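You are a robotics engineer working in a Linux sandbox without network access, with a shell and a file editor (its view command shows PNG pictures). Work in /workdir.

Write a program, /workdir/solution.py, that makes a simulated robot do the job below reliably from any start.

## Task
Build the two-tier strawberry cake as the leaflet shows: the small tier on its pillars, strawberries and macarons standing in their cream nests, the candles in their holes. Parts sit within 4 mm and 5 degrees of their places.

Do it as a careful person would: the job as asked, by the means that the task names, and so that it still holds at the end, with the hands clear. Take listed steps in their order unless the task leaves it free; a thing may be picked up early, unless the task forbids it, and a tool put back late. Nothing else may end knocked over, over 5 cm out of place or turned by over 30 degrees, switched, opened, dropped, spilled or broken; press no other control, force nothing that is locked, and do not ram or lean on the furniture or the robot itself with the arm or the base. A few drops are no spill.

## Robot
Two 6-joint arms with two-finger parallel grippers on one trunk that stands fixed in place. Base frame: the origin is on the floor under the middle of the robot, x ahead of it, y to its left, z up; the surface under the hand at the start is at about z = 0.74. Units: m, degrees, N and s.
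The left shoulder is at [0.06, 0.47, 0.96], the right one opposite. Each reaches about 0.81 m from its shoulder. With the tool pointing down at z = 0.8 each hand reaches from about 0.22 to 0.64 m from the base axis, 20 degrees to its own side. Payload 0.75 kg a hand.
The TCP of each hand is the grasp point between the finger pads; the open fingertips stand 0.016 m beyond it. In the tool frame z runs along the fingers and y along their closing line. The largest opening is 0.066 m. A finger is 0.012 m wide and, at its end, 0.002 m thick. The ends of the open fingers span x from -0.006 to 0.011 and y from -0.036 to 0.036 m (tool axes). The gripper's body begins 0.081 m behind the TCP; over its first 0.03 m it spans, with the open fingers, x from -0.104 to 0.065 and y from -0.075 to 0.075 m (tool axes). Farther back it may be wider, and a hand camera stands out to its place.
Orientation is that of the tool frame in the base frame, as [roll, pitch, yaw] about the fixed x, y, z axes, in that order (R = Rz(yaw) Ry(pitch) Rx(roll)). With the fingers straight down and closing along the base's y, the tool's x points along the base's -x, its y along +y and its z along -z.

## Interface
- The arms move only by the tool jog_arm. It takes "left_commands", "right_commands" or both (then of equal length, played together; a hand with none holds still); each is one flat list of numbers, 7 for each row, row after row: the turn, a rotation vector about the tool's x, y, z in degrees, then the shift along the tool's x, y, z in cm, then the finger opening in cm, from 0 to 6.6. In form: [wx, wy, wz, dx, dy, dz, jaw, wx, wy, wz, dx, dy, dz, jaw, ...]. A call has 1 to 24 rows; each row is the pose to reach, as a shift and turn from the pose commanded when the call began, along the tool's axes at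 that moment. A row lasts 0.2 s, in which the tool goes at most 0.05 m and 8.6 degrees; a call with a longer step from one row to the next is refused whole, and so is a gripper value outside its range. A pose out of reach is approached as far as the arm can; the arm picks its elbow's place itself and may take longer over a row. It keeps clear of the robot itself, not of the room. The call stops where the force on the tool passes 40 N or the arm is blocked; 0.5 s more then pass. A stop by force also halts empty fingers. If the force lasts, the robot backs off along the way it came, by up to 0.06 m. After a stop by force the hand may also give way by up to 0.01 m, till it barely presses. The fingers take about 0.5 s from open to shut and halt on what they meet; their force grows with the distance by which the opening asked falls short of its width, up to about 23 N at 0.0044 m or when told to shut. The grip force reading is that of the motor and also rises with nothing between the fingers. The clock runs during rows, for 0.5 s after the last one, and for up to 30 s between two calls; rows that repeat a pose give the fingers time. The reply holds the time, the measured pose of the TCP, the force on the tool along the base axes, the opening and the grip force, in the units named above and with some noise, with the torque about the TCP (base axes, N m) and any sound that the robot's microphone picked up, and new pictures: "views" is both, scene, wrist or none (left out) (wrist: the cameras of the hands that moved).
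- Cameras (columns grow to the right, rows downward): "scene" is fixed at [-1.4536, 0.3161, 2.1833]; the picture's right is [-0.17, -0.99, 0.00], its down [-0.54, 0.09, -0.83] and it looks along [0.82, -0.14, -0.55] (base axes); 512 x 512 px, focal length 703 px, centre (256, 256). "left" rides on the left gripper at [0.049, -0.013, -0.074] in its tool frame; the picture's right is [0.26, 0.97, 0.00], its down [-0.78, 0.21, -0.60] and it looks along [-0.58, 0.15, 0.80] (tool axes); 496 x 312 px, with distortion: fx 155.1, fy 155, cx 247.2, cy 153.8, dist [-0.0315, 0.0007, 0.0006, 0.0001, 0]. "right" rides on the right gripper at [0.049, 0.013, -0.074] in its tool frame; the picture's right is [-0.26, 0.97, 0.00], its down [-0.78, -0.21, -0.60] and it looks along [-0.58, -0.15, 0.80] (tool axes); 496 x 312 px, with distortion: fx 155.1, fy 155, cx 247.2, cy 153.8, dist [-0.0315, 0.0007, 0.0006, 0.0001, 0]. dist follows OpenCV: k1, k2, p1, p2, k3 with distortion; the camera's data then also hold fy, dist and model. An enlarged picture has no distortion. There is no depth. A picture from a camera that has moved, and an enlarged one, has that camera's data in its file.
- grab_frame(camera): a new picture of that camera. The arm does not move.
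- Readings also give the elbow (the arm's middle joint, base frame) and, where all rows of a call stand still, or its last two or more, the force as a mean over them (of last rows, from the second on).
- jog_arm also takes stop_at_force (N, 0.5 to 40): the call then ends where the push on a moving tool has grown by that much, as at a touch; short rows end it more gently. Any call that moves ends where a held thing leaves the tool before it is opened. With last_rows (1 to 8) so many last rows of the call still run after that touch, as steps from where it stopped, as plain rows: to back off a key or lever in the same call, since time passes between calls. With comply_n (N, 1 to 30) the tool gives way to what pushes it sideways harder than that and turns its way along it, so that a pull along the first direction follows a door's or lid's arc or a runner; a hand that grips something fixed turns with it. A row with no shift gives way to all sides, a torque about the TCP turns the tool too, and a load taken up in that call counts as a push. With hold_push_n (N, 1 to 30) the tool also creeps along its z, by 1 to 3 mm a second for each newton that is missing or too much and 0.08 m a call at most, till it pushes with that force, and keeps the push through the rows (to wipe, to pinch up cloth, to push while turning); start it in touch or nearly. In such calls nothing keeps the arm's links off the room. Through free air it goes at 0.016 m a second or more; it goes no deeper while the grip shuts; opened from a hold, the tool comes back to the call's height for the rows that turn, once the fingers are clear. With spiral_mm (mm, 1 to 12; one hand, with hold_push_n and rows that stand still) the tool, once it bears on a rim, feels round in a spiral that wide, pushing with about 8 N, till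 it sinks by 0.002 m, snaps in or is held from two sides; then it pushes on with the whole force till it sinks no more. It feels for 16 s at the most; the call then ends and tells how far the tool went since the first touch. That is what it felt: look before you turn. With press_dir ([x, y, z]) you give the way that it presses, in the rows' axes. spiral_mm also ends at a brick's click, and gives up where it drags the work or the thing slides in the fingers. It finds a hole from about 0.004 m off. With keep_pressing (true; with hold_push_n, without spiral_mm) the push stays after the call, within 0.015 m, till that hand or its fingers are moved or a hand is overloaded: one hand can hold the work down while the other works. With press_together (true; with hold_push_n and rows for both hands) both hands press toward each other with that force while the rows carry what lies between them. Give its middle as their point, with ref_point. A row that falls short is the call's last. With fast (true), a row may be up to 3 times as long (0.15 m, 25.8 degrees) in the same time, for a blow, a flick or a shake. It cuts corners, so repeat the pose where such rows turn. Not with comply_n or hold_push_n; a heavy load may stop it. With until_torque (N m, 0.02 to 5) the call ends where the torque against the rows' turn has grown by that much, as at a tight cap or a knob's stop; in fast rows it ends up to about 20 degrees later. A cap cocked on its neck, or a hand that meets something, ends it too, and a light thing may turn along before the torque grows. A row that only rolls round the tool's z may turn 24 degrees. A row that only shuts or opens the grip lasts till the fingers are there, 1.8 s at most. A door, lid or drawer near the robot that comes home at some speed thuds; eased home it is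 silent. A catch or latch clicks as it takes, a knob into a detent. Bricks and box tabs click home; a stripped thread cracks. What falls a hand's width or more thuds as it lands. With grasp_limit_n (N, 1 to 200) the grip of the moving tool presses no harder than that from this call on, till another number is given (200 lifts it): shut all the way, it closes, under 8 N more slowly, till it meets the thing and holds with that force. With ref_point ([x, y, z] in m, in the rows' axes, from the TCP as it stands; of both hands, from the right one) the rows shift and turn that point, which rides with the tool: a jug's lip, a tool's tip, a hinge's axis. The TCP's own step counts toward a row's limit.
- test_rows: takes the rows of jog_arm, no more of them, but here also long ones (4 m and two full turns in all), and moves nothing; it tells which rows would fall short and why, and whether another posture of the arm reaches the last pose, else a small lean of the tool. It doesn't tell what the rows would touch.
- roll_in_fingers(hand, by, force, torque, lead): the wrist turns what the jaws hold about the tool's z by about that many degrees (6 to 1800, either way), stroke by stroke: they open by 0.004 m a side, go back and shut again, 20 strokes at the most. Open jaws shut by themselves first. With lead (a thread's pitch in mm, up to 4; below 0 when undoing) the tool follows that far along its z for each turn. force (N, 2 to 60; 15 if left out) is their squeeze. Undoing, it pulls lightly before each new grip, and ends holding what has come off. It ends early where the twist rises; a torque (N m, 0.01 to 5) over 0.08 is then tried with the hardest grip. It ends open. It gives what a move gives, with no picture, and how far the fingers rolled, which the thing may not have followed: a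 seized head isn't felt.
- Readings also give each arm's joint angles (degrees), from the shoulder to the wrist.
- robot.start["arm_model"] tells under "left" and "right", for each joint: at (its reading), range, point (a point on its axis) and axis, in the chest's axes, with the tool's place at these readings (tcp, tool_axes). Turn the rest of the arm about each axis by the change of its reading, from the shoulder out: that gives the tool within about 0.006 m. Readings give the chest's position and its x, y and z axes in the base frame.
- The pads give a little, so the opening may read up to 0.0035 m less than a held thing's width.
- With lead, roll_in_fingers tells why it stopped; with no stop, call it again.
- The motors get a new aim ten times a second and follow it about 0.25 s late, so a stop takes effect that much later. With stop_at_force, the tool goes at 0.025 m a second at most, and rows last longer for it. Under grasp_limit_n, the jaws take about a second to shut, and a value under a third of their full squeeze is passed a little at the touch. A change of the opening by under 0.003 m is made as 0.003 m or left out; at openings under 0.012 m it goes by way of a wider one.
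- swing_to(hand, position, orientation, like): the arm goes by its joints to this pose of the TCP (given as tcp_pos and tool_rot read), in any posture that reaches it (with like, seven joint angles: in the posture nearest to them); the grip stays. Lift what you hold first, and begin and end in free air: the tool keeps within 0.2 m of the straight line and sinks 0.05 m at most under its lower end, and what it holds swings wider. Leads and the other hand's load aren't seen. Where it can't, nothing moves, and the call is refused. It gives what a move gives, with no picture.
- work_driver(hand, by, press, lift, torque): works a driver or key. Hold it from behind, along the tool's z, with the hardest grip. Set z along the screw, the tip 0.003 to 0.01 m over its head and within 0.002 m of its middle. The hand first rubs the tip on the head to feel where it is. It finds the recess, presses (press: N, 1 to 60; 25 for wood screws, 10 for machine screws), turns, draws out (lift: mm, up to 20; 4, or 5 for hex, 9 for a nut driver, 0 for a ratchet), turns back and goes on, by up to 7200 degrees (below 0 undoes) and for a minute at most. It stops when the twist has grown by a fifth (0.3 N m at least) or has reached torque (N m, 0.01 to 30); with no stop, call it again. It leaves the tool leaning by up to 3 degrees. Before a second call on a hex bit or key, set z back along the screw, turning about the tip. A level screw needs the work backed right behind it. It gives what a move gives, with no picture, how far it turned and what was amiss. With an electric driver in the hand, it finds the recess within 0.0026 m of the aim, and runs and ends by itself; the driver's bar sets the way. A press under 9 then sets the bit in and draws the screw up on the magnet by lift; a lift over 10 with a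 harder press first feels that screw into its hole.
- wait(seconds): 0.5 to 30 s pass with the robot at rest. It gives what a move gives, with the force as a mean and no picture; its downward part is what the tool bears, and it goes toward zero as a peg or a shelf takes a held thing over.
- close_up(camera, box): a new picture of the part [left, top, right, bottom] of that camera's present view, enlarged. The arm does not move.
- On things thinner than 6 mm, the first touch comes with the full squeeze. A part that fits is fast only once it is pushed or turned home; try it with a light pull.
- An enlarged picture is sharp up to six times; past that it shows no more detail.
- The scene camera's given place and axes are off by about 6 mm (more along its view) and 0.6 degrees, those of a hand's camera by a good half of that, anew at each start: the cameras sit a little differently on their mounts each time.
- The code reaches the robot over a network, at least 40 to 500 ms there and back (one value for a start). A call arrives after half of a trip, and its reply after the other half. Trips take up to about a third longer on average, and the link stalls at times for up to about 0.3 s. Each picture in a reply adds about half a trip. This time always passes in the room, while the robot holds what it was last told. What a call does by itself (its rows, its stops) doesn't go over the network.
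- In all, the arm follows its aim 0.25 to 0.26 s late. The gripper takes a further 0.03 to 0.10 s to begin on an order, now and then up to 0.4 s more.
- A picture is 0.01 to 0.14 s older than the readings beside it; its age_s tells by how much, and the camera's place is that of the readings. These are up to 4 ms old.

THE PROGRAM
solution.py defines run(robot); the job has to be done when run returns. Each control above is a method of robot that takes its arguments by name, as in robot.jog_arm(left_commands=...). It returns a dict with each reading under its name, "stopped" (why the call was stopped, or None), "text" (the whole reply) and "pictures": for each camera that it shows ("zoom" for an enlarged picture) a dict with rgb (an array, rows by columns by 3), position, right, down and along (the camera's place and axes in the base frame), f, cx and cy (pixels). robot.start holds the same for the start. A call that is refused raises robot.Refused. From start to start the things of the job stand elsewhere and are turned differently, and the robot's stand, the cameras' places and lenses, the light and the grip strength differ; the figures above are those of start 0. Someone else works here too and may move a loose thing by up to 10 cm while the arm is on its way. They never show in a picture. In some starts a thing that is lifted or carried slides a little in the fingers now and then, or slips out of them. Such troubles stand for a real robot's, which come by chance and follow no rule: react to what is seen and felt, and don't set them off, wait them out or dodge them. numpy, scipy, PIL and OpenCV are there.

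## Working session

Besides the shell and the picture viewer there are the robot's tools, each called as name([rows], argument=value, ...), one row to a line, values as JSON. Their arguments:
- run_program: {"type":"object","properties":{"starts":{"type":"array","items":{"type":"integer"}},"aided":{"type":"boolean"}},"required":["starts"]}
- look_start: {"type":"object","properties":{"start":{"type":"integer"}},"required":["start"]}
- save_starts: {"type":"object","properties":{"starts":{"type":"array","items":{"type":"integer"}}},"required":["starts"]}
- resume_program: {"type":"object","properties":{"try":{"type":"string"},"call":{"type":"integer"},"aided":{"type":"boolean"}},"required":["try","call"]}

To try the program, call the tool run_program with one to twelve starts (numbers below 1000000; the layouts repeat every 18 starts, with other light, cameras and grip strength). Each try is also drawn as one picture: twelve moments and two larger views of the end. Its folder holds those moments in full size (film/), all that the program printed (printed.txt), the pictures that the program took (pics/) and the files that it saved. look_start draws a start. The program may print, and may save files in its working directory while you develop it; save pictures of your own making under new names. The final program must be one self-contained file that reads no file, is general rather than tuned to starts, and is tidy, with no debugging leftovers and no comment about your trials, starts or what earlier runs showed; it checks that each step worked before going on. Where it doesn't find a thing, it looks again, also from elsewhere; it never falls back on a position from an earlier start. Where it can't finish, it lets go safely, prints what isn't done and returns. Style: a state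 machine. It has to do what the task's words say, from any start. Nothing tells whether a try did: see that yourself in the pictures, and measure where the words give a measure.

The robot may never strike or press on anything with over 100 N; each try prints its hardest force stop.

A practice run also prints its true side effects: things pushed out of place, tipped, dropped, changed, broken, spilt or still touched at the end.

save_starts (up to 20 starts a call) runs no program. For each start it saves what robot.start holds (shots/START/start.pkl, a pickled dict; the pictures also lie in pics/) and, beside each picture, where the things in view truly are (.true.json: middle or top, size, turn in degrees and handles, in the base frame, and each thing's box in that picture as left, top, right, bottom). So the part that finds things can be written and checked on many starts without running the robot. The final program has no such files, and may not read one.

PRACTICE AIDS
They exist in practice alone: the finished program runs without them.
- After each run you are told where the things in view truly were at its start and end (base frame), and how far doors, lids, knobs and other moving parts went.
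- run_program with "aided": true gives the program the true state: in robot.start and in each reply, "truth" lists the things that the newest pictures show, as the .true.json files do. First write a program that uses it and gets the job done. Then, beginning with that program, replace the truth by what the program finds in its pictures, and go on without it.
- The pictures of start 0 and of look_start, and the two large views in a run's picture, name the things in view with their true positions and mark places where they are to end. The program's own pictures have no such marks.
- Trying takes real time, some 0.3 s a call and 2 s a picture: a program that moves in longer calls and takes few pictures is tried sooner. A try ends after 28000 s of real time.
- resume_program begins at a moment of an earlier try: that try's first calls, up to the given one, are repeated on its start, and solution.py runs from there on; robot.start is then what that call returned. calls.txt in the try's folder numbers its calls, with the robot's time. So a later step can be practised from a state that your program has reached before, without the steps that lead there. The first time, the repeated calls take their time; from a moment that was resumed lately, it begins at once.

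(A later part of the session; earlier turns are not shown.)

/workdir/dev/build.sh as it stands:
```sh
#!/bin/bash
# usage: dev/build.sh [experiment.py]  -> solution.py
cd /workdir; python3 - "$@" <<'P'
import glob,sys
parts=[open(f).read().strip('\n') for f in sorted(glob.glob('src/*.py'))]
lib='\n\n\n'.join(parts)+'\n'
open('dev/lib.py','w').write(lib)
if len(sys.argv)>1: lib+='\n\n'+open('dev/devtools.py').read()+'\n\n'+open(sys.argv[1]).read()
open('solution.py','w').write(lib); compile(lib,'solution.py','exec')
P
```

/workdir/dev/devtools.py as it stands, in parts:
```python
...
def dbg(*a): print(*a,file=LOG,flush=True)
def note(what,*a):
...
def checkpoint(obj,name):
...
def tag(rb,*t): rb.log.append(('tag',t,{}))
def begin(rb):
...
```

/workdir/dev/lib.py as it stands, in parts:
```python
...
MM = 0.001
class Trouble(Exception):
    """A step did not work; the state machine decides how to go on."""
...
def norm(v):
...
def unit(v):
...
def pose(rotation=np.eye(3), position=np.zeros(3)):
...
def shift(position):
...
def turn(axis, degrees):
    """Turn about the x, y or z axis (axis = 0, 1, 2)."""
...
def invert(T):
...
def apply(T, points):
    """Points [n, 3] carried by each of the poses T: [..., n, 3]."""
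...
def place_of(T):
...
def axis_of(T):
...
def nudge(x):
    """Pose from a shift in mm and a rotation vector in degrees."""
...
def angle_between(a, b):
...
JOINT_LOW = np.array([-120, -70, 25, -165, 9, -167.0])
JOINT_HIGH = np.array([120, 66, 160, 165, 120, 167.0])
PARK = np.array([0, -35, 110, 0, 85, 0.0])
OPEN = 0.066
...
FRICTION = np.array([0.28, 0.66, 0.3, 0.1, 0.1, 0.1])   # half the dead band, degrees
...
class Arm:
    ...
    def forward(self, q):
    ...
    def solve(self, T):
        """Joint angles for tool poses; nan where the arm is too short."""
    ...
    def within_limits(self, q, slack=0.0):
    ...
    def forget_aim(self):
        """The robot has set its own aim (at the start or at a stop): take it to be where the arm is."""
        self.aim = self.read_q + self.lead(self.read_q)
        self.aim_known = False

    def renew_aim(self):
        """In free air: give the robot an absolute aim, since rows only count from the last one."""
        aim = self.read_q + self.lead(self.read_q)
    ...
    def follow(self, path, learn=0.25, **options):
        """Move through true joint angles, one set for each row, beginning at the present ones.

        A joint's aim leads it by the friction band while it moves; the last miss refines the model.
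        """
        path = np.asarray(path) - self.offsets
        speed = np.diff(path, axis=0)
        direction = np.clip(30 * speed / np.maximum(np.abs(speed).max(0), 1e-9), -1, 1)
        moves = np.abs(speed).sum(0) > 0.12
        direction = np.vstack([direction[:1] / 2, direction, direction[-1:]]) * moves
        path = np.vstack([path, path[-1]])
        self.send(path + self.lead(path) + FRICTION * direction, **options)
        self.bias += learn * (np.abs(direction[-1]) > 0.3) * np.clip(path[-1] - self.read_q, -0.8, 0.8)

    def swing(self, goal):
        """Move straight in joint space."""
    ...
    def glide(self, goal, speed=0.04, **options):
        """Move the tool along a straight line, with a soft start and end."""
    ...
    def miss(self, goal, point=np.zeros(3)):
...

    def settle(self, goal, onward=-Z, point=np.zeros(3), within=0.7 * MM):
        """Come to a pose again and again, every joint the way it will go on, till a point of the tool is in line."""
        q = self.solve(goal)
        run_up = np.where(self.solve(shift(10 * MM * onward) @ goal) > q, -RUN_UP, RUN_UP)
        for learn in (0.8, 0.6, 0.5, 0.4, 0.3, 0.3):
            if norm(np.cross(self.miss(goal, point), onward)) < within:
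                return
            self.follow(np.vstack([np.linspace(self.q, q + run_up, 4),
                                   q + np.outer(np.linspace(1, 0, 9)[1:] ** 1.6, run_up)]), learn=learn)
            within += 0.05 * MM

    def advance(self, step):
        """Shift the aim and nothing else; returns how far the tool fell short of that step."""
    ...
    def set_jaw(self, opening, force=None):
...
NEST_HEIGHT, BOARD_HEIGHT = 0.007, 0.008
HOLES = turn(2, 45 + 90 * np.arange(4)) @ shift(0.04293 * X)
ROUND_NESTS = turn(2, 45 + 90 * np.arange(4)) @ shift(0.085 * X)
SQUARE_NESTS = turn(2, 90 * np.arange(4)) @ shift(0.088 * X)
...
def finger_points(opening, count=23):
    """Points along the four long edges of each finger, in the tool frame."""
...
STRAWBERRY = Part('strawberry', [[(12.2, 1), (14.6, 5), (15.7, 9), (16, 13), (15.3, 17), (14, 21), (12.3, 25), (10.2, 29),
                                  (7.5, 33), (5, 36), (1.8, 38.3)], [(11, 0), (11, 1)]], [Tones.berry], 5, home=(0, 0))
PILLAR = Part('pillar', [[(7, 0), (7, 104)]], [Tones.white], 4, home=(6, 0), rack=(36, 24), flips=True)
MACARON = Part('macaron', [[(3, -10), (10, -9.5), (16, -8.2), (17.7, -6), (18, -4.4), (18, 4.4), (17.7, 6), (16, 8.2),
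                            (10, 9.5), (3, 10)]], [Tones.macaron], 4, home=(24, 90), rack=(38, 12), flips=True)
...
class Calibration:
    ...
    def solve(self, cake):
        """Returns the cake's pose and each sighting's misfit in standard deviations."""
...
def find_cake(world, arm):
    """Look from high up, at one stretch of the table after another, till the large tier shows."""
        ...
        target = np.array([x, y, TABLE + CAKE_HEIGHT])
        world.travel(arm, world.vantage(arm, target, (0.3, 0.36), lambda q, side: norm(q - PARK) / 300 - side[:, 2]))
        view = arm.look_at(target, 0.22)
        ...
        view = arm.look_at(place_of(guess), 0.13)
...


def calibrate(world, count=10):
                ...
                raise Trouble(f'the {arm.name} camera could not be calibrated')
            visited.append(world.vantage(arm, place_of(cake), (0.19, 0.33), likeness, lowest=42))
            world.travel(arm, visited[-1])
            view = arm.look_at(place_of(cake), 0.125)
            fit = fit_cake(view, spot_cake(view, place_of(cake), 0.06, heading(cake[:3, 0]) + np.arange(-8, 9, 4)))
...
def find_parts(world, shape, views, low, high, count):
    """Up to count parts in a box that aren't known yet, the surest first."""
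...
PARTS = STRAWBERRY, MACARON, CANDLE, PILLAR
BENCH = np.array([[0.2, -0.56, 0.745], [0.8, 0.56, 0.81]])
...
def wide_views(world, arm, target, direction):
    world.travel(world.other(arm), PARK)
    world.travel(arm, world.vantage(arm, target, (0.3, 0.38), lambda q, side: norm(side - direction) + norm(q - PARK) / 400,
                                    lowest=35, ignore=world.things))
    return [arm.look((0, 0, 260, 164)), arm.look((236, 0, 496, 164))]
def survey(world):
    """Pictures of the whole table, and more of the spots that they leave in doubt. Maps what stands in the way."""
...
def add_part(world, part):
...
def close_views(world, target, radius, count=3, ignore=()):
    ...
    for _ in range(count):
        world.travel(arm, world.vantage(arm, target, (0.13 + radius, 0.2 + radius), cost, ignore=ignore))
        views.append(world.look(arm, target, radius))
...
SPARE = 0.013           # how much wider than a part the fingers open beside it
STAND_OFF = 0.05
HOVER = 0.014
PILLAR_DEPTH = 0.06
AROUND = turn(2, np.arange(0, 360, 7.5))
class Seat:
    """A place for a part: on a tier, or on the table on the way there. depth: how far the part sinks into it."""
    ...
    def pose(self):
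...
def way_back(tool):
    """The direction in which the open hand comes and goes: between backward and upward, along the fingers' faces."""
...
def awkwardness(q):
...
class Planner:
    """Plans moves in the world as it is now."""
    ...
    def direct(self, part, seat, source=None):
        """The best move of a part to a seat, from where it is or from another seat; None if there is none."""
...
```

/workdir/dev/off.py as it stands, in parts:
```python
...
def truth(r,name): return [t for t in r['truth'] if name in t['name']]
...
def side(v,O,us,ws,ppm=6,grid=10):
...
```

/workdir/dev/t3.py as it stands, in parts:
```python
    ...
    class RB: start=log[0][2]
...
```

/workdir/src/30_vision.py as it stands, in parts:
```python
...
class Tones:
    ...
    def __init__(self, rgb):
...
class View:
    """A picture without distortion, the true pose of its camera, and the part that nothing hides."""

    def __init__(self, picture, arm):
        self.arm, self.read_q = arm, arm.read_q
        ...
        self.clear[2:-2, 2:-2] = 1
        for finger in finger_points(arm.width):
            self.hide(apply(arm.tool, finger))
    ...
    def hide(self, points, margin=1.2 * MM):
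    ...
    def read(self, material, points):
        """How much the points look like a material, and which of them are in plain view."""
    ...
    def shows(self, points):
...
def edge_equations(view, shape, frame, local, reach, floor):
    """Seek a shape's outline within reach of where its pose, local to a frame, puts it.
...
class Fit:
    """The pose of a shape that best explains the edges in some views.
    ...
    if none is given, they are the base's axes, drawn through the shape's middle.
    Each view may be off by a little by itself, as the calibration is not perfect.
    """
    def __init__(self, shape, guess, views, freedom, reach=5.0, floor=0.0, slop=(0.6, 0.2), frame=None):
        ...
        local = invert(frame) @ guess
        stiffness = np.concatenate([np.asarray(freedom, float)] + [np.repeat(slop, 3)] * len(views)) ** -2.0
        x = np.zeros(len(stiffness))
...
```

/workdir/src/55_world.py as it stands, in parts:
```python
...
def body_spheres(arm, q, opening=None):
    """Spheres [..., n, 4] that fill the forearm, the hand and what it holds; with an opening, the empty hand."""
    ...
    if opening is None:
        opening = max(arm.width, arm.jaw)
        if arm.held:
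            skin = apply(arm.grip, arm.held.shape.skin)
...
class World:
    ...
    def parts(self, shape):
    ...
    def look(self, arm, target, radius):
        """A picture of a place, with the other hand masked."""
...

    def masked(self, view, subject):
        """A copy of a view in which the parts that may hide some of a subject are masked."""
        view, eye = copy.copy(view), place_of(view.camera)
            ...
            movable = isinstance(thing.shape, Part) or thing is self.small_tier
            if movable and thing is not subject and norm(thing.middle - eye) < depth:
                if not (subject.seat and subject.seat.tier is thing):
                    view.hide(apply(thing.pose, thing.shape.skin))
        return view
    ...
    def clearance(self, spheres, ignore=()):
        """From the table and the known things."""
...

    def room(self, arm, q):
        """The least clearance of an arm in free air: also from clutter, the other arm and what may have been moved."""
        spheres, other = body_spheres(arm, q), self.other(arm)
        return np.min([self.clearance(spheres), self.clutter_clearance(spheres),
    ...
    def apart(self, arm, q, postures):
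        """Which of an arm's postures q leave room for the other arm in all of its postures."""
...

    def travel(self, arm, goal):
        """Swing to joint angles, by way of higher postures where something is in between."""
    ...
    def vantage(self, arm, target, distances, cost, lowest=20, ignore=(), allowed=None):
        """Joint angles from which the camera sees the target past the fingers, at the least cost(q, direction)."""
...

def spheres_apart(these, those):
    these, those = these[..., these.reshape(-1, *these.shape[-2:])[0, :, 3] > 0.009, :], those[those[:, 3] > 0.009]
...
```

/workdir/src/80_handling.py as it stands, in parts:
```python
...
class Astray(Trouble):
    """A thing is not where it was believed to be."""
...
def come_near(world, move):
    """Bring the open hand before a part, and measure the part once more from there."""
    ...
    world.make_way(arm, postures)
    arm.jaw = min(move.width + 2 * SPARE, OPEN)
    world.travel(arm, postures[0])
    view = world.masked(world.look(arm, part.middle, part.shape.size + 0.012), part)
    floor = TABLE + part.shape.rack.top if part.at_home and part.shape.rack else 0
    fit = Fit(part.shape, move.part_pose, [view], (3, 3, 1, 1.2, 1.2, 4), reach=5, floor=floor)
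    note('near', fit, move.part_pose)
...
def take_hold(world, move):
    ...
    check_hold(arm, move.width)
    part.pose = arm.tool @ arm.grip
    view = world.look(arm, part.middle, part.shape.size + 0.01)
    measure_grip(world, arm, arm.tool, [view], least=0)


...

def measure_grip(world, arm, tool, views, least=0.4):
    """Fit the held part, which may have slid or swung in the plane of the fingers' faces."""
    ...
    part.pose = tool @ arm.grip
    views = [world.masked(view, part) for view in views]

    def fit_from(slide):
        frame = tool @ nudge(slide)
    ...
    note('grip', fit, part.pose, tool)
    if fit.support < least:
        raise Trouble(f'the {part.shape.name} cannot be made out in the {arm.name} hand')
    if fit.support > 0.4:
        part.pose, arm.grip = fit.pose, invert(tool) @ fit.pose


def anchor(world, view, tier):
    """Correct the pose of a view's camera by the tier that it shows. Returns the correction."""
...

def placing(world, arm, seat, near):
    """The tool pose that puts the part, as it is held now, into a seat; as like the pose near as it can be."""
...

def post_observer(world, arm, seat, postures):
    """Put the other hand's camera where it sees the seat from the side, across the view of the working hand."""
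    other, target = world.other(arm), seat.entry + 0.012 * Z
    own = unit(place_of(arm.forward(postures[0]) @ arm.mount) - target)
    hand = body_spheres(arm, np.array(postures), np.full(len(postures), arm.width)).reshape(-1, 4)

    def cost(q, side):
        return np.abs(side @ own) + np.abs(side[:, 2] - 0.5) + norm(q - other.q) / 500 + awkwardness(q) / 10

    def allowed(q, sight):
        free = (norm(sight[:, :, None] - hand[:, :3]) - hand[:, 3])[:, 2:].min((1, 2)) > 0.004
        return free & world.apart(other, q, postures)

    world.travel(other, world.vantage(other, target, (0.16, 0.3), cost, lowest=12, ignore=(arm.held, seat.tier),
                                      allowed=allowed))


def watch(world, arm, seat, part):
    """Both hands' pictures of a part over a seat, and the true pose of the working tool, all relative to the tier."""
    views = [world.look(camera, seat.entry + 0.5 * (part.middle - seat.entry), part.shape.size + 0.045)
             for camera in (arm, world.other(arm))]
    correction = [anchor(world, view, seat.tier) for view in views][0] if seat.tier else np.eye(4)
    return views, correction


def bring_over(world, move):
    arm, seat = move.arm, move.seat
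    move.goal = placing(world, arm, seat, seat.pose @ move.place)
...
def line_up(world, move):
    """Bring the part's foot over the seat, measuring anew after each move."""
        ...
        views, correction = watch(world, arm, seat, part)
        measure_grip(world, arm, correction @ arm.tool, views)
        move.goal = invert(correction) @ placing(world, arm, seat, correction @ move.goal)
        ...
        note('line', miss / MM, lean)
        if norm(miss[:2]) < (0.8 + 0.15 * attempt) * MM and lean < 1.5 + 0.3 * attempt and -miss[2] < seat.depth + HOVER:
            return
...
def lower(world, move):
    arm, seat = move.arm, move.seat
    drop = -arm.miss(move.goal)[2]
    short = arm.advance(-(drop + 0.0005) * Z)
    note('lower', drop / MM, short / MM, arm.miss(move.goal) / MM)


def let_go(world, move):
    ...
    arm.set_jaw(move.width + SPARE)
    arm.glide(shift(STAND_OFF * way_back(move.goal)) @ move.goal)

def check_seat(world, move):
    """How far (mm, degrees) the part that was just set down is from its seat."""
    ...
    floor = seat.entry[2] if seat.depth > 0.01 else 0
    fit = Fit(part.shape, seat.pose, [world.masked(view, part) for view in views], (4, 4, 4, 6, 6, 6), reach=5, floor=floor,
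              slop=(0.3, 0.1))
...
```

```bash
cd /workdir; python3 - <<'E'
import sys; sys.path.insert(0,'dev'); from sub import sub
s=open('src/30_vision.py').read()
a=s.index("        stiffness = np.concatenate([np.asarray(freedom")
s=s[:a]+'''        grains = [norm(place_of(view.camera) - place_of(frame)) / view.f / MM for view in views]   # mm a pixel
        stiffness = np.concatenate([freedom] + [[*np.repeat(slop, 3), 0.12 + 0.2 * grain] for grain in grains]) ** -2.0
        x = np.zeros(len(stiffness))
        own = x[6:].reshape(-1, 7)
        self.shown, self.matched = np.zeros((2, len(views)))
        for reach in np.geomspace(reach, min(reach, 0.9), 6):
            edges = [edge_equations(view, shape, frame @ nudge(off[:6]), local, reach, floor)
                     for view, off in zip(views, own)]
            step = np.zeros(len(x))
            for _ in range(4):
                H, g = np.diag(stiffness), -stiffness * x
                for k, (offsets, slopes, self.shown[k]) in enumerate(edges):
                    J = np.zeros((len(slopes), len(x)))
                    J[:, :6] = J[:, 7 * k + 6:7 * k + 12] = slopes
                    J[:, 7 * k + 12] = 1
                    left, noise = offsets - own[k, 6] - J @ step, 0.12 + 0.3 * grains[k]
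                    weights = min(1, 30 / max(len(left), 1)) / (noise ** 2 * (1 + (left / (noise + reach / 5)) ** 2))
                    H, g = H + J.T * weights @ J, g + J.T * weights @ (offsets - own[k, 6])
                    self.matched[k] = np.sum(np.abs(left) < 2.5 * noise)
                step = np.linalg.solve(H, g)
            x += step
            frame = frame @ nudge(step[:6])
        self.pose, self.moved = frame @ local, norm(x[:3]) * MM
        self.covariance = np.linalg.inv(H)[:6, :6]
        self.support = self.matched.sum() / max(self.shown.sum(), 10)
'''
s=s.replace("Each view may be off by a little by itself, as the calibration is not perfect.","Each view may be off by a little by itself (slop), and may show the shape a little too thick or too thin.")
open('src/30_vision.py','w').write(s)
sub('30','''    def __init__(self, picture, arm):''','''    def __init__(self, picture, arm, opening=None):''')
sub('30','finger_points(arm.width)','finger_points(opening or arm.width)')

sub('20','''        self.aim_known = False

''','''        self.aim_known = False
        self.sense = np.zeros(6)                # which way each joint was last pulled against its friction

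''')
sub('20','''        self.bias += learn''','''        self.sense = direction[-1]
        self.bias += learn''')
sub('20','''    def settle(self''','''    def is_primed(self, onward):
        """Whether the joints would take the tool straight on, with none of them left behind by its friction."""
        step = self.solve(shift(0.02 * onward) @ self.tool) - self.q
        lag = np.clip(step, -FRICTION * (1 + self.sense), FRICTION * (1 - self.sense))
        return norm(self.miss(self.forward(self.q + lag))) < 1.2 * MM

    def settle(self''')
sub('20','''onward)) < within:''','''onward)) < within and self.is_primed(onward):''')

sub('55','''        opening = max(arm.width, arm.jaw)
''','''        opening = max(arm.width, arm.jaw) if arm.held else arm.jaw
''')
sub('55','''    def room(self, arm, q):''','''    def room(self, arm, q, opening=None):''')
sub('55','''        spheres, other = body_spheres(arm, q), self.other(arm)''','''        spheres, other = body_spheres(arm, q, opening), self.other(arm)''')
s=open('src/55_world.py').read()
a=s.index("    def travel(self"); b=s.index("def spheres_apart")
s=s[:a]+'''    def travel(self, arm, goal, jaw=None):
        """Go to joint angles through free air. The fingers close before they set out, and open once they are there."""
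        arm.jaw = min(arm.jaw, jaw or OPEN)
        if not arm.aim_known:
            arm.renew_aim()
        if np.abs(goal - arm.q).max() > 1.5:
            for q in self.route(arm, arm.q, goal)[1:]:
                arm.swing(q)
        if jaw and abs(jaw - arm.width) > 0.003:
            arm.set_jaw(jaw)

    def route(self, arm, start, goal):
        """Straight in joint space, or by way of higher postures where something is in between."""
        def raised(q, by):
            return np.clip(q + by * np.array([0, -1, 0.3, 0, 0.7, 0]), JOINT_LOW + 3, JOINT_HIGH - 3)

        routes = [[start, goal]]
        for by in (10, 22, 40):
            routes += [[start, raised((start + goal) / 2, by), goal], [start, raised(start, by), raised(goal, by), goal]]
        routes += [[start, raised(start, 25), PARK, raised(goal, 25), goal], [start, PARK, goal]]
        routes += [[start, raised((start + goal) / 2 + self.random.normal(0, 25, 6), 20), goal] for _ in range(20)]
        ends = self.room(arm, np.array([start, goal]))
        best = (-np.inf, None)
        for route in routes:
            way = np.vstack([np.linspace(a, b, int(np.abs(b - a).max() / 2.5) + 3) for a, b in zip(route, route[1:])])
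            run = np.append(0, np.cumsum(norm(np.diff(place_of(arm.forward(way)), axis=0))))
            wanted = np.minimum(np.minimum(ends[0] + 0.15 * run, ends[1] + 0.15 * (run[-1] - run)), 0.028)
            spare = (self.room(arm, way) - wanted).min()
            best = max(best, (spare, route), key=lambda option: option[0])
            if spare > -0.003:
                break
        if best[0] < -0.012:
            raise Trouble(f'no free way for the {arm.name} arm')
        return best[1]

    def post(self, arm, points, distances, cost, lowest=20, ignore=(), allowed=None):
        """Take the camera to where it sees some points past its open fingers, at the least cost(q, direction)."""
        def spread(low, high):
            return self.random.uniform(low, high, 9000)

        points = np.atleast_2d(points)
        target = points.mean(0)
        towards = turn(2, spread(0, 360)) @ turn(1, np.degrees(np.arccos(spread(np.sin(np.radians(lowest)), 1))))
        cameras = (shift(target) @ towards @ shift(np.outer(spread(*distances), Z)) @ turn(0, 180)
                   @ turn(2, spread(0, 360)) @ turn(1, spread(-28, 28)) @ turn(0, -spread(17, 31)))
        q = arm.solve(cameras @ invert(arm.mount))
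        window = View({'rgb': np.zeros((300, 450, 3)), 'f': 150, 'cx': 225, 'cy': 150}, arm, OPEN)
        in_view = window.shows(apply(window.camera @ invert(cameras), points)).all(1)
        q, eyes = (a[arm.within_limits(q, slack=-4) & in_view] for a in (q, place_of(cameras)))
        order = np.argsort(cost(q, unit(eyes - target)))
        for batch in np.array_split(order, len(order) // 40 + 1):
            rays = unit(eyes[batch, None] - points)[:, :, None] * np.linspace(0.02, 0.15, 14)[:, None]
            sight = (points[:, None] + rays).reshape(len(batch), -1, 3)
            good = ((self.room(arm, q[batch], OPEN) > 0.02)
                    & (self.clearance(np.pad(sight, ((0, 0), (0, 0), (0, 1))), ignore) > 0.004))
            if allowed:
                good &= allowed(q[batch], sight)
            if good.any():
                return self.travel(arm, q[batch[np.argmax(good)]], OPEN)
        raise Trouble(f'the {arm.name} camera has no place to look from')


'''+s[b:]
open('src/55_world.py','w').write(s)
sub('55','''            if movable and thing is not subject and norm(thing.middle - eye) < depth:
                if not (subject.seat and subject.seat.tier is thing):
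                    view.hide(apply(thing.pose, thing.shape.skin))''','''            hides = norm(thing.middle - eye) < depth or thing.shape is subject.shape
            if movable and hides and thing is not subject and thing is not on:
                view.hide(apply(thing.pose, thing.shape.skin))''')
sub('55','''    def masked(self, view, subject):
        """A copy of a view in which the parts that may hide some of a subject are masked."""''','''    def masked(self, view, subject, on=None):
        """A copy of a view with the things masked that may hide a subject or be taken for it, but for the tier it is on."""''')
sub('50','''        world.travel(arm, world.vantage(arm, target, (0.3, 0.36), lambda q, side: norm(q - PARK) / 300 - side[:, 2]))''','''        world.post(arm, target, (0.3, 0.36), lambda q, side: norm(q - PARK) / 300 - side[:, 2])''')
sub('50','''            visited.append(world.vantage(arm, place_of(cake), (0.19, 0.33), likeness, lowest=42))
            world.travel(arm, visited[-1])
''','''            world.post(arm, place_of(cake), (0.19, 0.33), likeness, lowest=42)
            visited.append(arm.q)
''')
sub('65','''    world.travel(arm, world.vantage(arm, target, (0.3, 0.38), lambda q, side: norm(side - direction) + norm(q - PARK) / 400,
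                                    lowest=35, ignore=world.things))''','''    world.post(arm, target, (0.3, 0.38), lambda q, side: norm(side - direction) + norm(q - PARK) / 400, lowest=35,
               ignore=world.things)''')
sub('65','''        world.travel(arm, world.vantage(arm, target, (0.13 + radius, 0.2 + radius), cost, ignore=ignore))''','''        world.post(arm, target, (0.13 + radius, 0.2 + radius), cost, ignore=ignore)''')
sub('70','PILLAR_DEPTH = 0.06','PILLAR_DEPTH = 0.048')
H='80'
sub(H,'''    arm.jaw = min(move.width + 2 * SPARE, OPEN)
    world.travel(arm, postures[0])
    view = world.masked(world.look(arm, part.middle, part.shape.size + 0.012), part)''','''    world.travel(arm, postures[0], min(move.width + 2 * SPARE, OPEN))
    view = world.masked(world.look(arm, part.middle, part.shape.size + 0.012), part, part.seat and part.seat.tier)''')
sub(H,'''    fit = Fit(part.shape, move.part_pose, [view], (3, 3, 1, 1.2, 1.2, 4), reach=5, floor=floor)''','''    fit = Fit(part.shape, move.part_pose, [view], (2, 2, 1, 0.7, 0.7, 3), reach=5, floor=floor)''')
sub(H,'''    part.pose = arm.tool @ arm.grip
    view = world.look(arm, part.middle, part.shape.size + 0.01)
    measure_grip(world, arm, arm.tool, [view], least=0)
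''','')
sub(H,'''def measure_grip(world, arm, tool, views, least=0.4):''','''def measure_grip(world, arm, tool, views, tier):''')
sub(H,'''world.masked(view, part) for view in views]

    def fit_from''','''world.masked(view, part, tier) for view in views]

    def fit_from''')
sub(H,'''    if fit.support < least:
        raise Trouble(f'the {part.shape.name} cannot be made out in the {arm.name} hand')
    if fit.support > 0.4:
        part.pose, arm.grip''','''    if fit.support < 0.45 or fit.matched.min() < 10:
        raise Trouble(f'the {part.shape.name} cannot be made out in the {arm.name} hand')
    part.pose, arm.grip''')
s=open('src/80_handling.py').read()
a=s.index("def post_observer"); b=s.index("def bring_over")
s=s[:a]+'''def post_observer(world, arm, seat, postures):
    """Put the other hand's camera where it sees the seat from the side, across the view of the working hand."""
    other, points = world.other(arm), seat.entry + np.outer([0.008, 0.012 + 0.5 * seat.shape.top], Z)
    own = unit(place_of(arm.forward(postures[0]) @ arm.mount) - points[0])
    hand = body_spheres(arm, postures[:1], arm.width)[0]

    def cost(q, side):
        return np.abs(side @ own) + np.abs(side[:, 2] - 0.45) + norm(q - other.q) / 500 + awkwardness(q) / 10

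    def allowed(q, sight):
        free = (norm(sight[:, :14, None] - hand[:, :3]) - hand[:, 3]).min((1, 2)) > 0.004
        return free & world.apart(other, q, postures)

    world.post(other, points, (0.16, 0.3), cost, lowest=12, ignore=(arm.held, seat.tier), allowed=allowed)


def watch(world, arm, seat, part):
    """Both hands' pictures of a part, as seen from the seat's tier, and what that changes in the working hand's pose."""
    views, corrections = [], []
    for camera in (arm, world.other(arm)):
        views.append(world.look(camera, part.middle, part.shape.size + 0.014))
        corrections.append(anchor(world, camera, seat) if seat.tier else np.eye(4))
        views[-1].camera = corrections[-1] @ views[-1].camera
    return views, corrections[0]


'''+s[b:]
a=s.index("def anchor"); b=s.index("def placing")
s=s[:a]+'''def anchor(world, arm, seat):
    """The correction of a hand's pose that makes its camera see the seat's tier where that is known to be."""
    tier = seat.tier
    view = world.masked(world.look(arm, (seat.entry + place_of(tier.pose)) / 2, 0.075), tier)
    fit = Fit(tier.shape, tier.pose, [view], (2, 2, 1.5, 0.4, 0.4, 0.6), reach=4, slop=(0.05, 0.02), frame=tier.pose)
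    note('anchor ' + arm.name, fit, tier.pose)
    if fit.support < 0.35:
        raise Astray(tier)
    return tier.pose @ invert(fit.pose)


'''+s[b:]
open('src/80_handling.py','w').write(s)
sub(H,'correction @ arm.tool, views)','correction @ arm.tool, views, seat.tier)')
sub(H,'''        if norm(miss[:2]) < (0.8 + 0.15 * attempt) * MM and lean < 1.5 + 0.3 * attempt and -miss[2] < seat.depth + HOVER:''','''        if norm(miss[:2]) < (0.8 + 0.15 * attempt) * MM and lean < 1.5 + 0.3 * attempt and arm.is_primed(-Z):''')
sub(H,'''[world.masked(view, part) for view in views], (4''','''[world.masked(view, part, seat.tier) for view in views], (4''')
sub(H,'''    drop = -arm.miss(move.goal)[2]
    short = arm.advance(-(drop + 0.0005) * Z)
    note('lower', drop / MM, short / MM, arm.miss(move.goal) / MM)
''','''    for _ in range(8):
        step = min(-arm.miss(move.goal)[2] + 0.0007, 0.016 if seat.depth > 0.02 else 0.03)
        short = arm.advance(-step * Z)
        note('lower', step / MM, short / MM, arm.miss(move.goal) / MM, arm.force)
        if short > 0.004 or arm.miss(move.goal)[2] > -0.0012:
            return
''')
sub(H,'''    arm.glide(shift(STAND_OFF * way_back(move.goal)) @ move.goal)''','''    arm.glide(shift(STAND_OFF * way_back(move.goal) + max(-arm.miss(move.goal)[2], 0) / 2 * Z) @ move.goal)''')
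E
cat > dev/e1.py <<'E'
def transfer(w,m):
    dbg('MOVE',m.part.shape.name,m.arm.name,round(m.cost,1),m.part.middle*1000,'->',m.seat.entry*1000,'tilt',round(angle_between(axis_of(m.part_pose@m.pick),-Z)),round(angle_between(axis_of(m.seat.pose@m.place),-Z)),'t',RB.last['time_s'])
    come_near(w,m); take_hold(w,m); bring_over(w,m); line_up(w,m); lower(w,m); let_go(w,m); check_seat(w,m)
    T=truth(RB.truth,m.part.shape.name); c=truth(RB.truth,'large')
    if T and c:
        t=min(T,key=lambda t:norm(t['centre']+w.off-m.part.middle)); dbg('   TRUE',(np.array(t['centre'])-c[0]['centre']-(m.part.middle-place_of(w.cake.pose))-.033*Z)*1000,t.get('tilt'),t['yaw'])
def experiment(rb):
    w=begin(rb); tag(rb,'survey')
    vs=survey(w); dbg('views',len(vs),'small',w.small_tier and place_of(w.small_tier.pose),len(w.boards))
    for sh in PARTS:
        for p in find_parts(w,sh,vs,*BENCH,sh.count): add_part(w,p)
        dbg(sh.name,[(p.at_home,(p.middle*1000).round().tolist()) for p in w.parts(sh)])
    checkpoint(w,'survey')
    far=lambda x:-norm(place_of(x.pose)-w.arms[1].shoulder)
    for seats in (sorted([Seat(PILLAR,w.cake,h@shift(-PILLAR_DEPTH*Z),PILLAR_DEPTH) for h in HOLES],key=far),
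                  sorted([Seat(STRAWBERRY,w.cake,h,NEST_HEIGHT) for h in ROUND_NESTS],key=far),
                  sorted([Seat(MACARON,w.cake,h@shift(.018*Z)@turn(1,90),NEST_HEIGHT) for h in SQUARE_NESTS],key=far)):
        for seat in seats:
            pl=Planner(w); ms=[m for m in (pl.direct(p,seat) for p in w.parts(seat.shape) if not p.seat) if m]
            if not ms: dbg('no move',seat.shape.name,seat.entry); continue
            transfer(w,min(ms,key=lambda m:m.cost))
        checkpoint(w,seats[0].shape.name)
E
dev/build.sh dev/e1.py; (cd dev; python3 t3.py | cut -c1-420)
```

```text
small [-2.38  2.42 27.69] -0.604879251268045 0.3
strawberry 5.7
    True [323. -48. 759.] [ 0. -0.  0.] 0;    True [290. 301. 759.] [ 3.  2. -0.] 1;    True [646. 376. 758.] [ 4. -0. -1.] 1;    True [721. 273. 758.] [ 2.  0. -1.] 3;    False [443.  87. 756.] [1. 4. 2.] 115;    False [335. -69. 787.] ?? 62;
macaron 7.7
    True [607. 288. 764.] [ 3.  0. -0.] 90;    True [609. 184. 764.] [3. 0. 0.] 90;    True [609. 132. 764.] [1. 0. 0.] 90;    True [608. 236. 764.] [ 3.  0. -0.] 89;    True [628.  35. 764.] ?? 91;    False [619.  53. 790.] ?? 101;
candle 10.6
    True [ 584. -244.  788.] [-2.  0.  0.] 0;    True [ 581. -383.  788.] [-2. -0. -0.] 0;    True [ 582. -337.  788.] [-2. -0.  0.] 1;    True [ 583. -290.  788.] [-2.  0.  0.] 0;    True [ 580. -429.  788.] [-2. -0. -0.] 0;    False [771. 430. 763.] ?? 76;
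pillar 13.5
    True [ 632. -416.  797.] [-3. -0. -1.] 0;    True [ 633. -363.  797.] [-2.  0. -1.] 0;    True [ 635. -260.  797.] [-2. -0. -1.] 0;    True [ 633. -311.  797.] [-2.  1. -1.] 0;    False [716. 413. 792.] ?? 42;    False [705.  77. 762.] ?? 88;
14.4
small [-2.5  -1.27 27.62] 0.11388954501072135 0.3
strawberry 6.3
    True [544. 409. 759.] [-2. -1. -0.] 1;    True [661. 272. 759.] [-1. -0. -0.] 1;    True [335. 398. 759.] [-2. -1.  0.] 1;    True [635. 418. 759.] [-3.  0.  0.] 2;    False [405. 135. 753.] [-0. -2. -1.] 114;
macaron 8.3
    True [583. 181. 764.] ?? 90;    True [583. 233. 764.] ?? 90;    True [583. 286. 764.] ?? 89;    True [583. 338. 764.] ?? 90;    False [376.  95. 756.] ?? 74;    True [338.  44. 764.] ?? 90;
candle 11.0
    True [ 583. -261.  789.] [-2. -1.  1.] 0;    True [ 583. -307.  788.] [-2. -1.  0.] 1;    True [ 583. -215.  788.] [-2. -1.  0.] 0;    True [ 582. -400.  788.] [-2. -2. -0.] 0;    True [ 582. -354.  789.] [-2. -1.  1.] 1;    False [738. 482. 782.] ?? 38;    False [768. 492. 752.] ?? 117;
pillar 14.0
    True [ 634. -334.  797.] [-2. -1. -1.] 0;    True [ 633. -386.  796.] [-3. -2. -2.] 0;    True [ 636. -230.  796.] [-1. -2. -2.] 0;    True [ 635. -282.  796.] [-2. -2. -2.] 0;    False [750. 470. 766.] ?? 45;    False [691. 129. 766.] ?? 52;
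14.8
small [ 1.97 -0.04 25.72] 0.16920242285596032 0.3
strawberry 5.8
    True [513. 161. 767.] [ 1. -1.  0.] 1;    True [470. 218. 767.] [-0. -1.  0.] 0;    True [668. 317. 759.] [-1.  2.  0.] 2;    True [654. 216. 759.] [-0.  1. -0.] 1;    False [263. 219. 750.] [-5. -2. -9.] 120;
macaron 7.7
    True [594. 316. 765.] [-0.  1.  1.] 90;    True [593. 211. 764.] ?? 90;    True [593. 263. 764.] [ 0. -0. -0.] 90;    True [593. 159. 764.] ?? 90;    False [636.  20. 753.] ?? 101;    False [583.  89. 807.] ?? 118;
candle 11.1
    True [ 566. -315.  787.] [ 2.  0. -1.] 0;    True [ 552. -271.  787.] [ 1.  0. -1.] 0;    True [ 592. -403.  787.] [ 2.  1. -1.] 0;    True [ 606. -447.  787.] [ 3.  1. -1.] 1;    True [ 579. -359.  787.] [ 2.  0. -1.] 0;    False [746. 407. 783.] ?? 114;
pillar 14.7
    True [ 621. -319.  796.] [ 1.  2. -2.] 0;    True [ 606. -269.  796.] [ 1.  1. -2.] 0;    True [ 636. -368.  796.] [ 2.  2. -2.] 0;    True [ 652. -419.  796.] [ 3.  1. -2.] 0;    False [738. 416. 766.] ?? 134;    False [698.  68. 765.] ?? 56;
15.6
```

run_program(starts=[0,3,5,9], aided=true)

```text
start 0: the program ran to its end; ended at 808 s after 457 calls; force stops 0; side effects: none; picture: runs/027_start0/film.png
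truly, at the start (base frame, m): large cake tier middle [0.545, 0.018, 0.781], turned -92.0 degrees; small cake tier middle [0.382, -0.251, 0.774], turned -52.0 degrees; cake pillar middle [0.578, -0.243, 0.798], turned -82.0 degrees; cake pillar middle [0.585, -0.295, 0.798], turned -82.0 degrees; cake pillar middle [0.593, -0.346, 0.798], turned -82.0 degrees; cake pillar middle [0.6, -0.398, 0.798], turned -82.0 degrees; birthday candle middle [0.525, -0.237, 0.788], turned -82.0 degrees; birthday candle middle [0.531, -0.282, 0.788], turned -82.0 degrees; birthday candle middle [0.538, -0.328, 0.788], turned -82.0 degrees; birthday candle middle [0.544, -0.373, 0.788], turned -82.0 degrees; birthday candle middle [0.55, -0.419, 0.788], turned -82.0 degrees; hulled strawberry middle [0.284, 0.009, 0.759], turned -70.0 degrees; hulled strawberry middle [0.505, 0.239, 0.767], turned 152.0 degrees; hulled strawberry middle [0.692, 0.319, 0.759], turned -104.0 degrees; hulled strawberry middle [0.314, 0.123, 0.759], turned 47.0 degrees; hulled strawberry middle [0.684, 0.242, 0.759], turned 104.0 degrees
truly, at the end (base frame, m): large cake tier middle [0.545, 0.018, 0.781], turned -92.0 degrees; small cake tier middle [0.382, -0.251, 0.774], turned -52.0 degrees; cake pillar middle [0.575, 0.047, 0.818], turned 6.0 degrees; cake pillar middle [0.515, 0.049, 0.818], turned -26.0 degrees; cake pillar middle [0.574, -0.013, 0.818], turned -28.0 degrees; cake pillar middle [0.513, -0.011, 0.818], turned -27.0 degrees; birthday candle middle [0.524, -0.237, 0.788], turned -82.0 degrees; birthday candle middle [0.531, -0.282, 0.788], turned -82.0 degrees; birthday candle middle [0.537, -0.328, 0.788], turned -82.0 degrees; birthday candle middle [0.544, -0.373, 0.788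], turned -82.0 degrees; birthday candle middle [0.55, -0.419, 0.788], turned -82.0 degrees; hulled strawberry middle [0.482, -0.041, 0.835], turned -146.0 degrees; hulled strawberry middle [0.487, 0.08, 0.835], turned 138.0 degrees; hulled strawberry middle [0.692, 0.319, 0.759], turned -104.0 degrees; hulled strawberry middle [0.604, -0.043, 0.835], turned 27.0 degrees; hulled strawberry middle [0.607, 0.077, 0.835], turned 88.0 degrees

start 3: the program ran to its end; ended at 865 s after 460 calls; force stops 0; side effects: none; picture: runs/027_start3/film.png
truly, at the start (base frame, m): large cake tier middle [0.56, -0.012, 0.781], turned -91.0 degrees; small cake tier middle [0.352, -0.297, 0.774], turned -117.0 degrees; cake pillar middle [0.652, -0.262, 0.798], turned -100.0 degrees; cake pillar middle [0.643, -0.313, 0.798], turned -100.0 degrees; cake pillar middle [0.634, -0.364, 0.798], turned -100.0 degrees; cake pillar middle [0.625, -0.415, 0.798], turned -100.0 degrees; birthday candle middle [0.603, -0.239, 0.788], turned -100.0 degrees; birthday candle middle [0.595, -0.284, 0.788], turned -100.0 degrees; birthday candle middle [0.587, -0.329, 0.788], turned -100.0 degrees; birthday candle middle [0.579, -0.375, 0.788], turned -100.0 degrees; birthday candle middle [0.571, -0.42, 0.788], turned -100.0 degrees; hulled strawberry middle [0.354, 0.166, 0.759], turned -144.0 degrees; hulled strawberry middle [0.511, 0.184, 0.767], turned -163.0 degrees; hulled strawberry middle [0.284, 0.386, 0.759], turned -62.0 degrees; hulled strawberry middle [0.578, 0.177, 0.759], turned -99.0 degrees; hulled strawberry middle [0.385, -0.022, 0.759], turned -114.0 degrees
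truly, at the end (base frame, m): large cake tier middle [0.568, -0.011, 0.781], turned -92.0 degrees; small cake tier middle [0.352, -0.297, 0.774], turned -117.0 degrees; cake pillar middle [0.6, 0.019, 0.818], turned -14.0 degrees; cake pillar middle [0.597, -0.042, 0.818], turned -62.0 degrees; cake pillar middle [0.539, 0.021, 0.818], turned -44.0 degrees; cake pillar middle [0.536, -0.04, 0.818], turned -59.0 degrees; birthday candle middle [0.603, -0.239, 0.788], turned -100.0 degrees; birthday candle middle [0.595, -0.284, 0.788], turned -100.0 degrees; birthday candle middle [0.587, -0.329, 0.788], turned -100.0 degrees; birthday candle middle [0.579, -0.375, 0.788], turned -100.0 degrees; birthday candle middle [0.571, -0.42, 0.788], turned -100.0 degrees; hulled strawberry middle [0.626, -0.073, 0.835], turned -155.0 degrees; hulled strawberry middle [0.511, 0.184, 0.767], turned -163.0 degrees; hulled strawberry middle [0.631, 0.047, 0.835], turned 86.0 degrees; hulled strawberry middle [0.506, -0.069, 0.835], turned -20.0 degrees; hulled strawberry middle [0.51, 0.052, 0.835], turned -95.0 degrees
^^^^^^
  File "solution.py", line 1547, in watch
    corrections.append(anchor(world, camera, seat) if seat.tier else np.eye(4))
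                       ~~~~~~^^^^^^^^^^^^^^^^^^^^^
  File "solution.py", line 1511, in anchor
    raise Astray(tier)
<run_path>.Astray: the large tier is not where it was

start 5: the program ran to its end; ended at 861 s after 450 calls; force stops 0; side effects: none; picture: runs/027_start5/film.png
truly, at the start (base frame, m): large cake tier middle [0.536, -0.054, 0.781], turned -90.0 degrees; small cake tier middle [0.441, -0.285, 0.774], turned 1.0 degrees; cake pillar middle [0.664, -0.288, 0.798], turned -89.0 degrees; cake pillar middle [0.665, -0.34, 0.798], turned -89.0 degrees; cake pillar middle [0.667, -0.392, 0.798], turned -89.0 degrees; cake pillar middle [0.668, -0.444, 0.798], turned -89.0 degrees; birthday candle middle [0.613, -0.321, 0.788], turned -89.0 degrees; hulled strawberry middle [0.342, 0.383, 0.759], turned 131.0 degrees; hulled strawberry middle [0.319, -0.012, 0.759], turned -58.0 degrees; hulled strawberry middle [0.335, 0.204, 0.759], turned 118.0 degrees; hulled strawberry middle [0.657, 0.226, 0.759], turned -119.0 degrees; hulled strawberry middle [0.26, 0.266, 0.759], turned -109.0 degrees; pistachio macaron middle [0.589, 0.292, 0.764], turned -16.0 degrees; pistachio macaron middle [0.59, 0.24, 0.764], turned -16.0 degrees; pistachio macaron middle [0.591, 0.188, 0.764], turned -16.0 degrees; pistachio macaron middle [0.592, 0.136, 0.764], turned -16.0 degrees
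truly, at the end (base frame, m): large cake tier middle [0.536, -0.054, 0.781], turned -90.0 degrees; small cake tier middle [0.441, -0.285, 0.774], turned 1.0 degrees; cake pillar middle [0.567, -0.025, 0.818], turned -47.0 degrees; cake pillar middle [0.566, -0.085, 0.818], turned -67.0 degrees; cake pillar middle [0.506, -0.024, 0.818], turned -51.0 degrees; cake pillar middle [0.668, -0.444, 0.798], turned -89.0 degrees; birthday candle middle [0.613, -0.321, 0.788], turned -89.0 degrees; hulled strawberry middle [0.476, -0.113, 0.835], turned -62.0 degrees; hulled strawberry middle [0.595, -0.115, 0.835], turned -25.0 degrees; hulled strawberry middle [0.477, 0.006, 0.835], turned -132.0 degrees; hulled strawberry middle [0.657, 0.226, 0.759], turned -119.0 degrees; hulled strawberry middle [0.595, 0.005, 0.835], turned 57.0 degrees; pistachio macaron middle [0.537, 0.034, 0.834], turned 0.0 degrees; pistachio macaron middle [0.448, -0.054, 0.834], turned -92.0 degrees; pistachio macaron middle [0.591, 0.187, 0.765], turned -59.0 degrees; pistachio macaron middle [0.592, 0.135, 0.765], turned 121.0 degrees

start 9: the program ran to its end; ended at 781 s after 456 calls; force stops 0; side effects: none; picture: runs/027_start9/film.png
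truly, at the start (base frame, m): large cake tier middle [0.545, -0.058, 0.781], turned -96.0 degrees; small cake tier middle [0.41, -0.318, 0.774], turned 160.0 degrees; cake pillar middle [0.607, -0.27, 0.798], turned -74.0 degrees; cake pillar middle [0.622, -0.32, 0.798], turned -74.0 degrees; cake pillar middle [0.636, -0.37, 0.798], turned -74.0 degrees; cake pillar middle [0.651, -0.42, 0.798], turned -74.0 degrees; birthday candle middle [0.553, -0.271, 0.788], turned -74.0 degrees; birthday candle middle [0.566, -0.315, 0.788], turned -74.0 degrees; birthday candle middle [0.592, -0.404, 0.788], turned -74.0 degrees; birthday candle middle [0.605, -0.448, 0.788], turned -74.0 degrees; hulled strawberry middle [0.656, 0.215, 0.759], turned 81.0 degrees; hulled strawberry middle [0.514, 0.162, 0.767], turned 97.0 degrees; hulled strawberry middle [0.472, 0.219, 0.767], turned 117.0 degrees; hulled strawberry middle [0.671, 0.315, 0.759], turned -42.0 degrees; pistachio macaron middle [0.596, 0.315, 0.764], turned -30.0 degrees; pistachio macaron middle [0.595, 0.263, 0.764], turned -30.0 degrees
truly, at the end (base frame, m): large cake tier middle [0.545, -0.058, 0.781], turned -96.0 degrees; small cake tier middle [0.41, -0.318, 0.774], turned 160.0 degrees; cake pillar middle [0.572, -0.092, 0.818], turned -58.0 degrees; cake pillar middle [0.578, -0.031, 0.818], turned -73.0 degrees; cake pillar middle [0.512, -0.086, 0.818], turned -40.0 degrees; cake pillar middle [0.518, -0.025, 0.818], turned -30.0 degrees; birthday candle middle [0.553, -0.271, 0.788], turned -74.0 degrees; birthday candle middle [0.566, -0.315, 0.788], turned -74.0 degrees; hulled strawberry middle [0.656, 0.215, 0.759], turned 81.0 degrees; hulled strawberry middle [0.514, 0.162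, 0.767], turned 97.0 degrees; hulled strawberry middle [0.478, -0.112, 0.835], turned 27.0 degrees; hulled strawberry middle [0.491, 0.008, 0.835], turned -80.0 degrees; hulled strawberry middle [0.61, -0.003, 0.835], turned -128.0 degrees; pistachio macaron middle [0.458, -0.05, 0.834], turned -95.0 degrees; pistachio macaron middle [0.554, 0.028, 0.834], turned -6.0 degrees; pistachio macaron middle [0.595, 0.211, 0.764], turned -90.0 degrees
```

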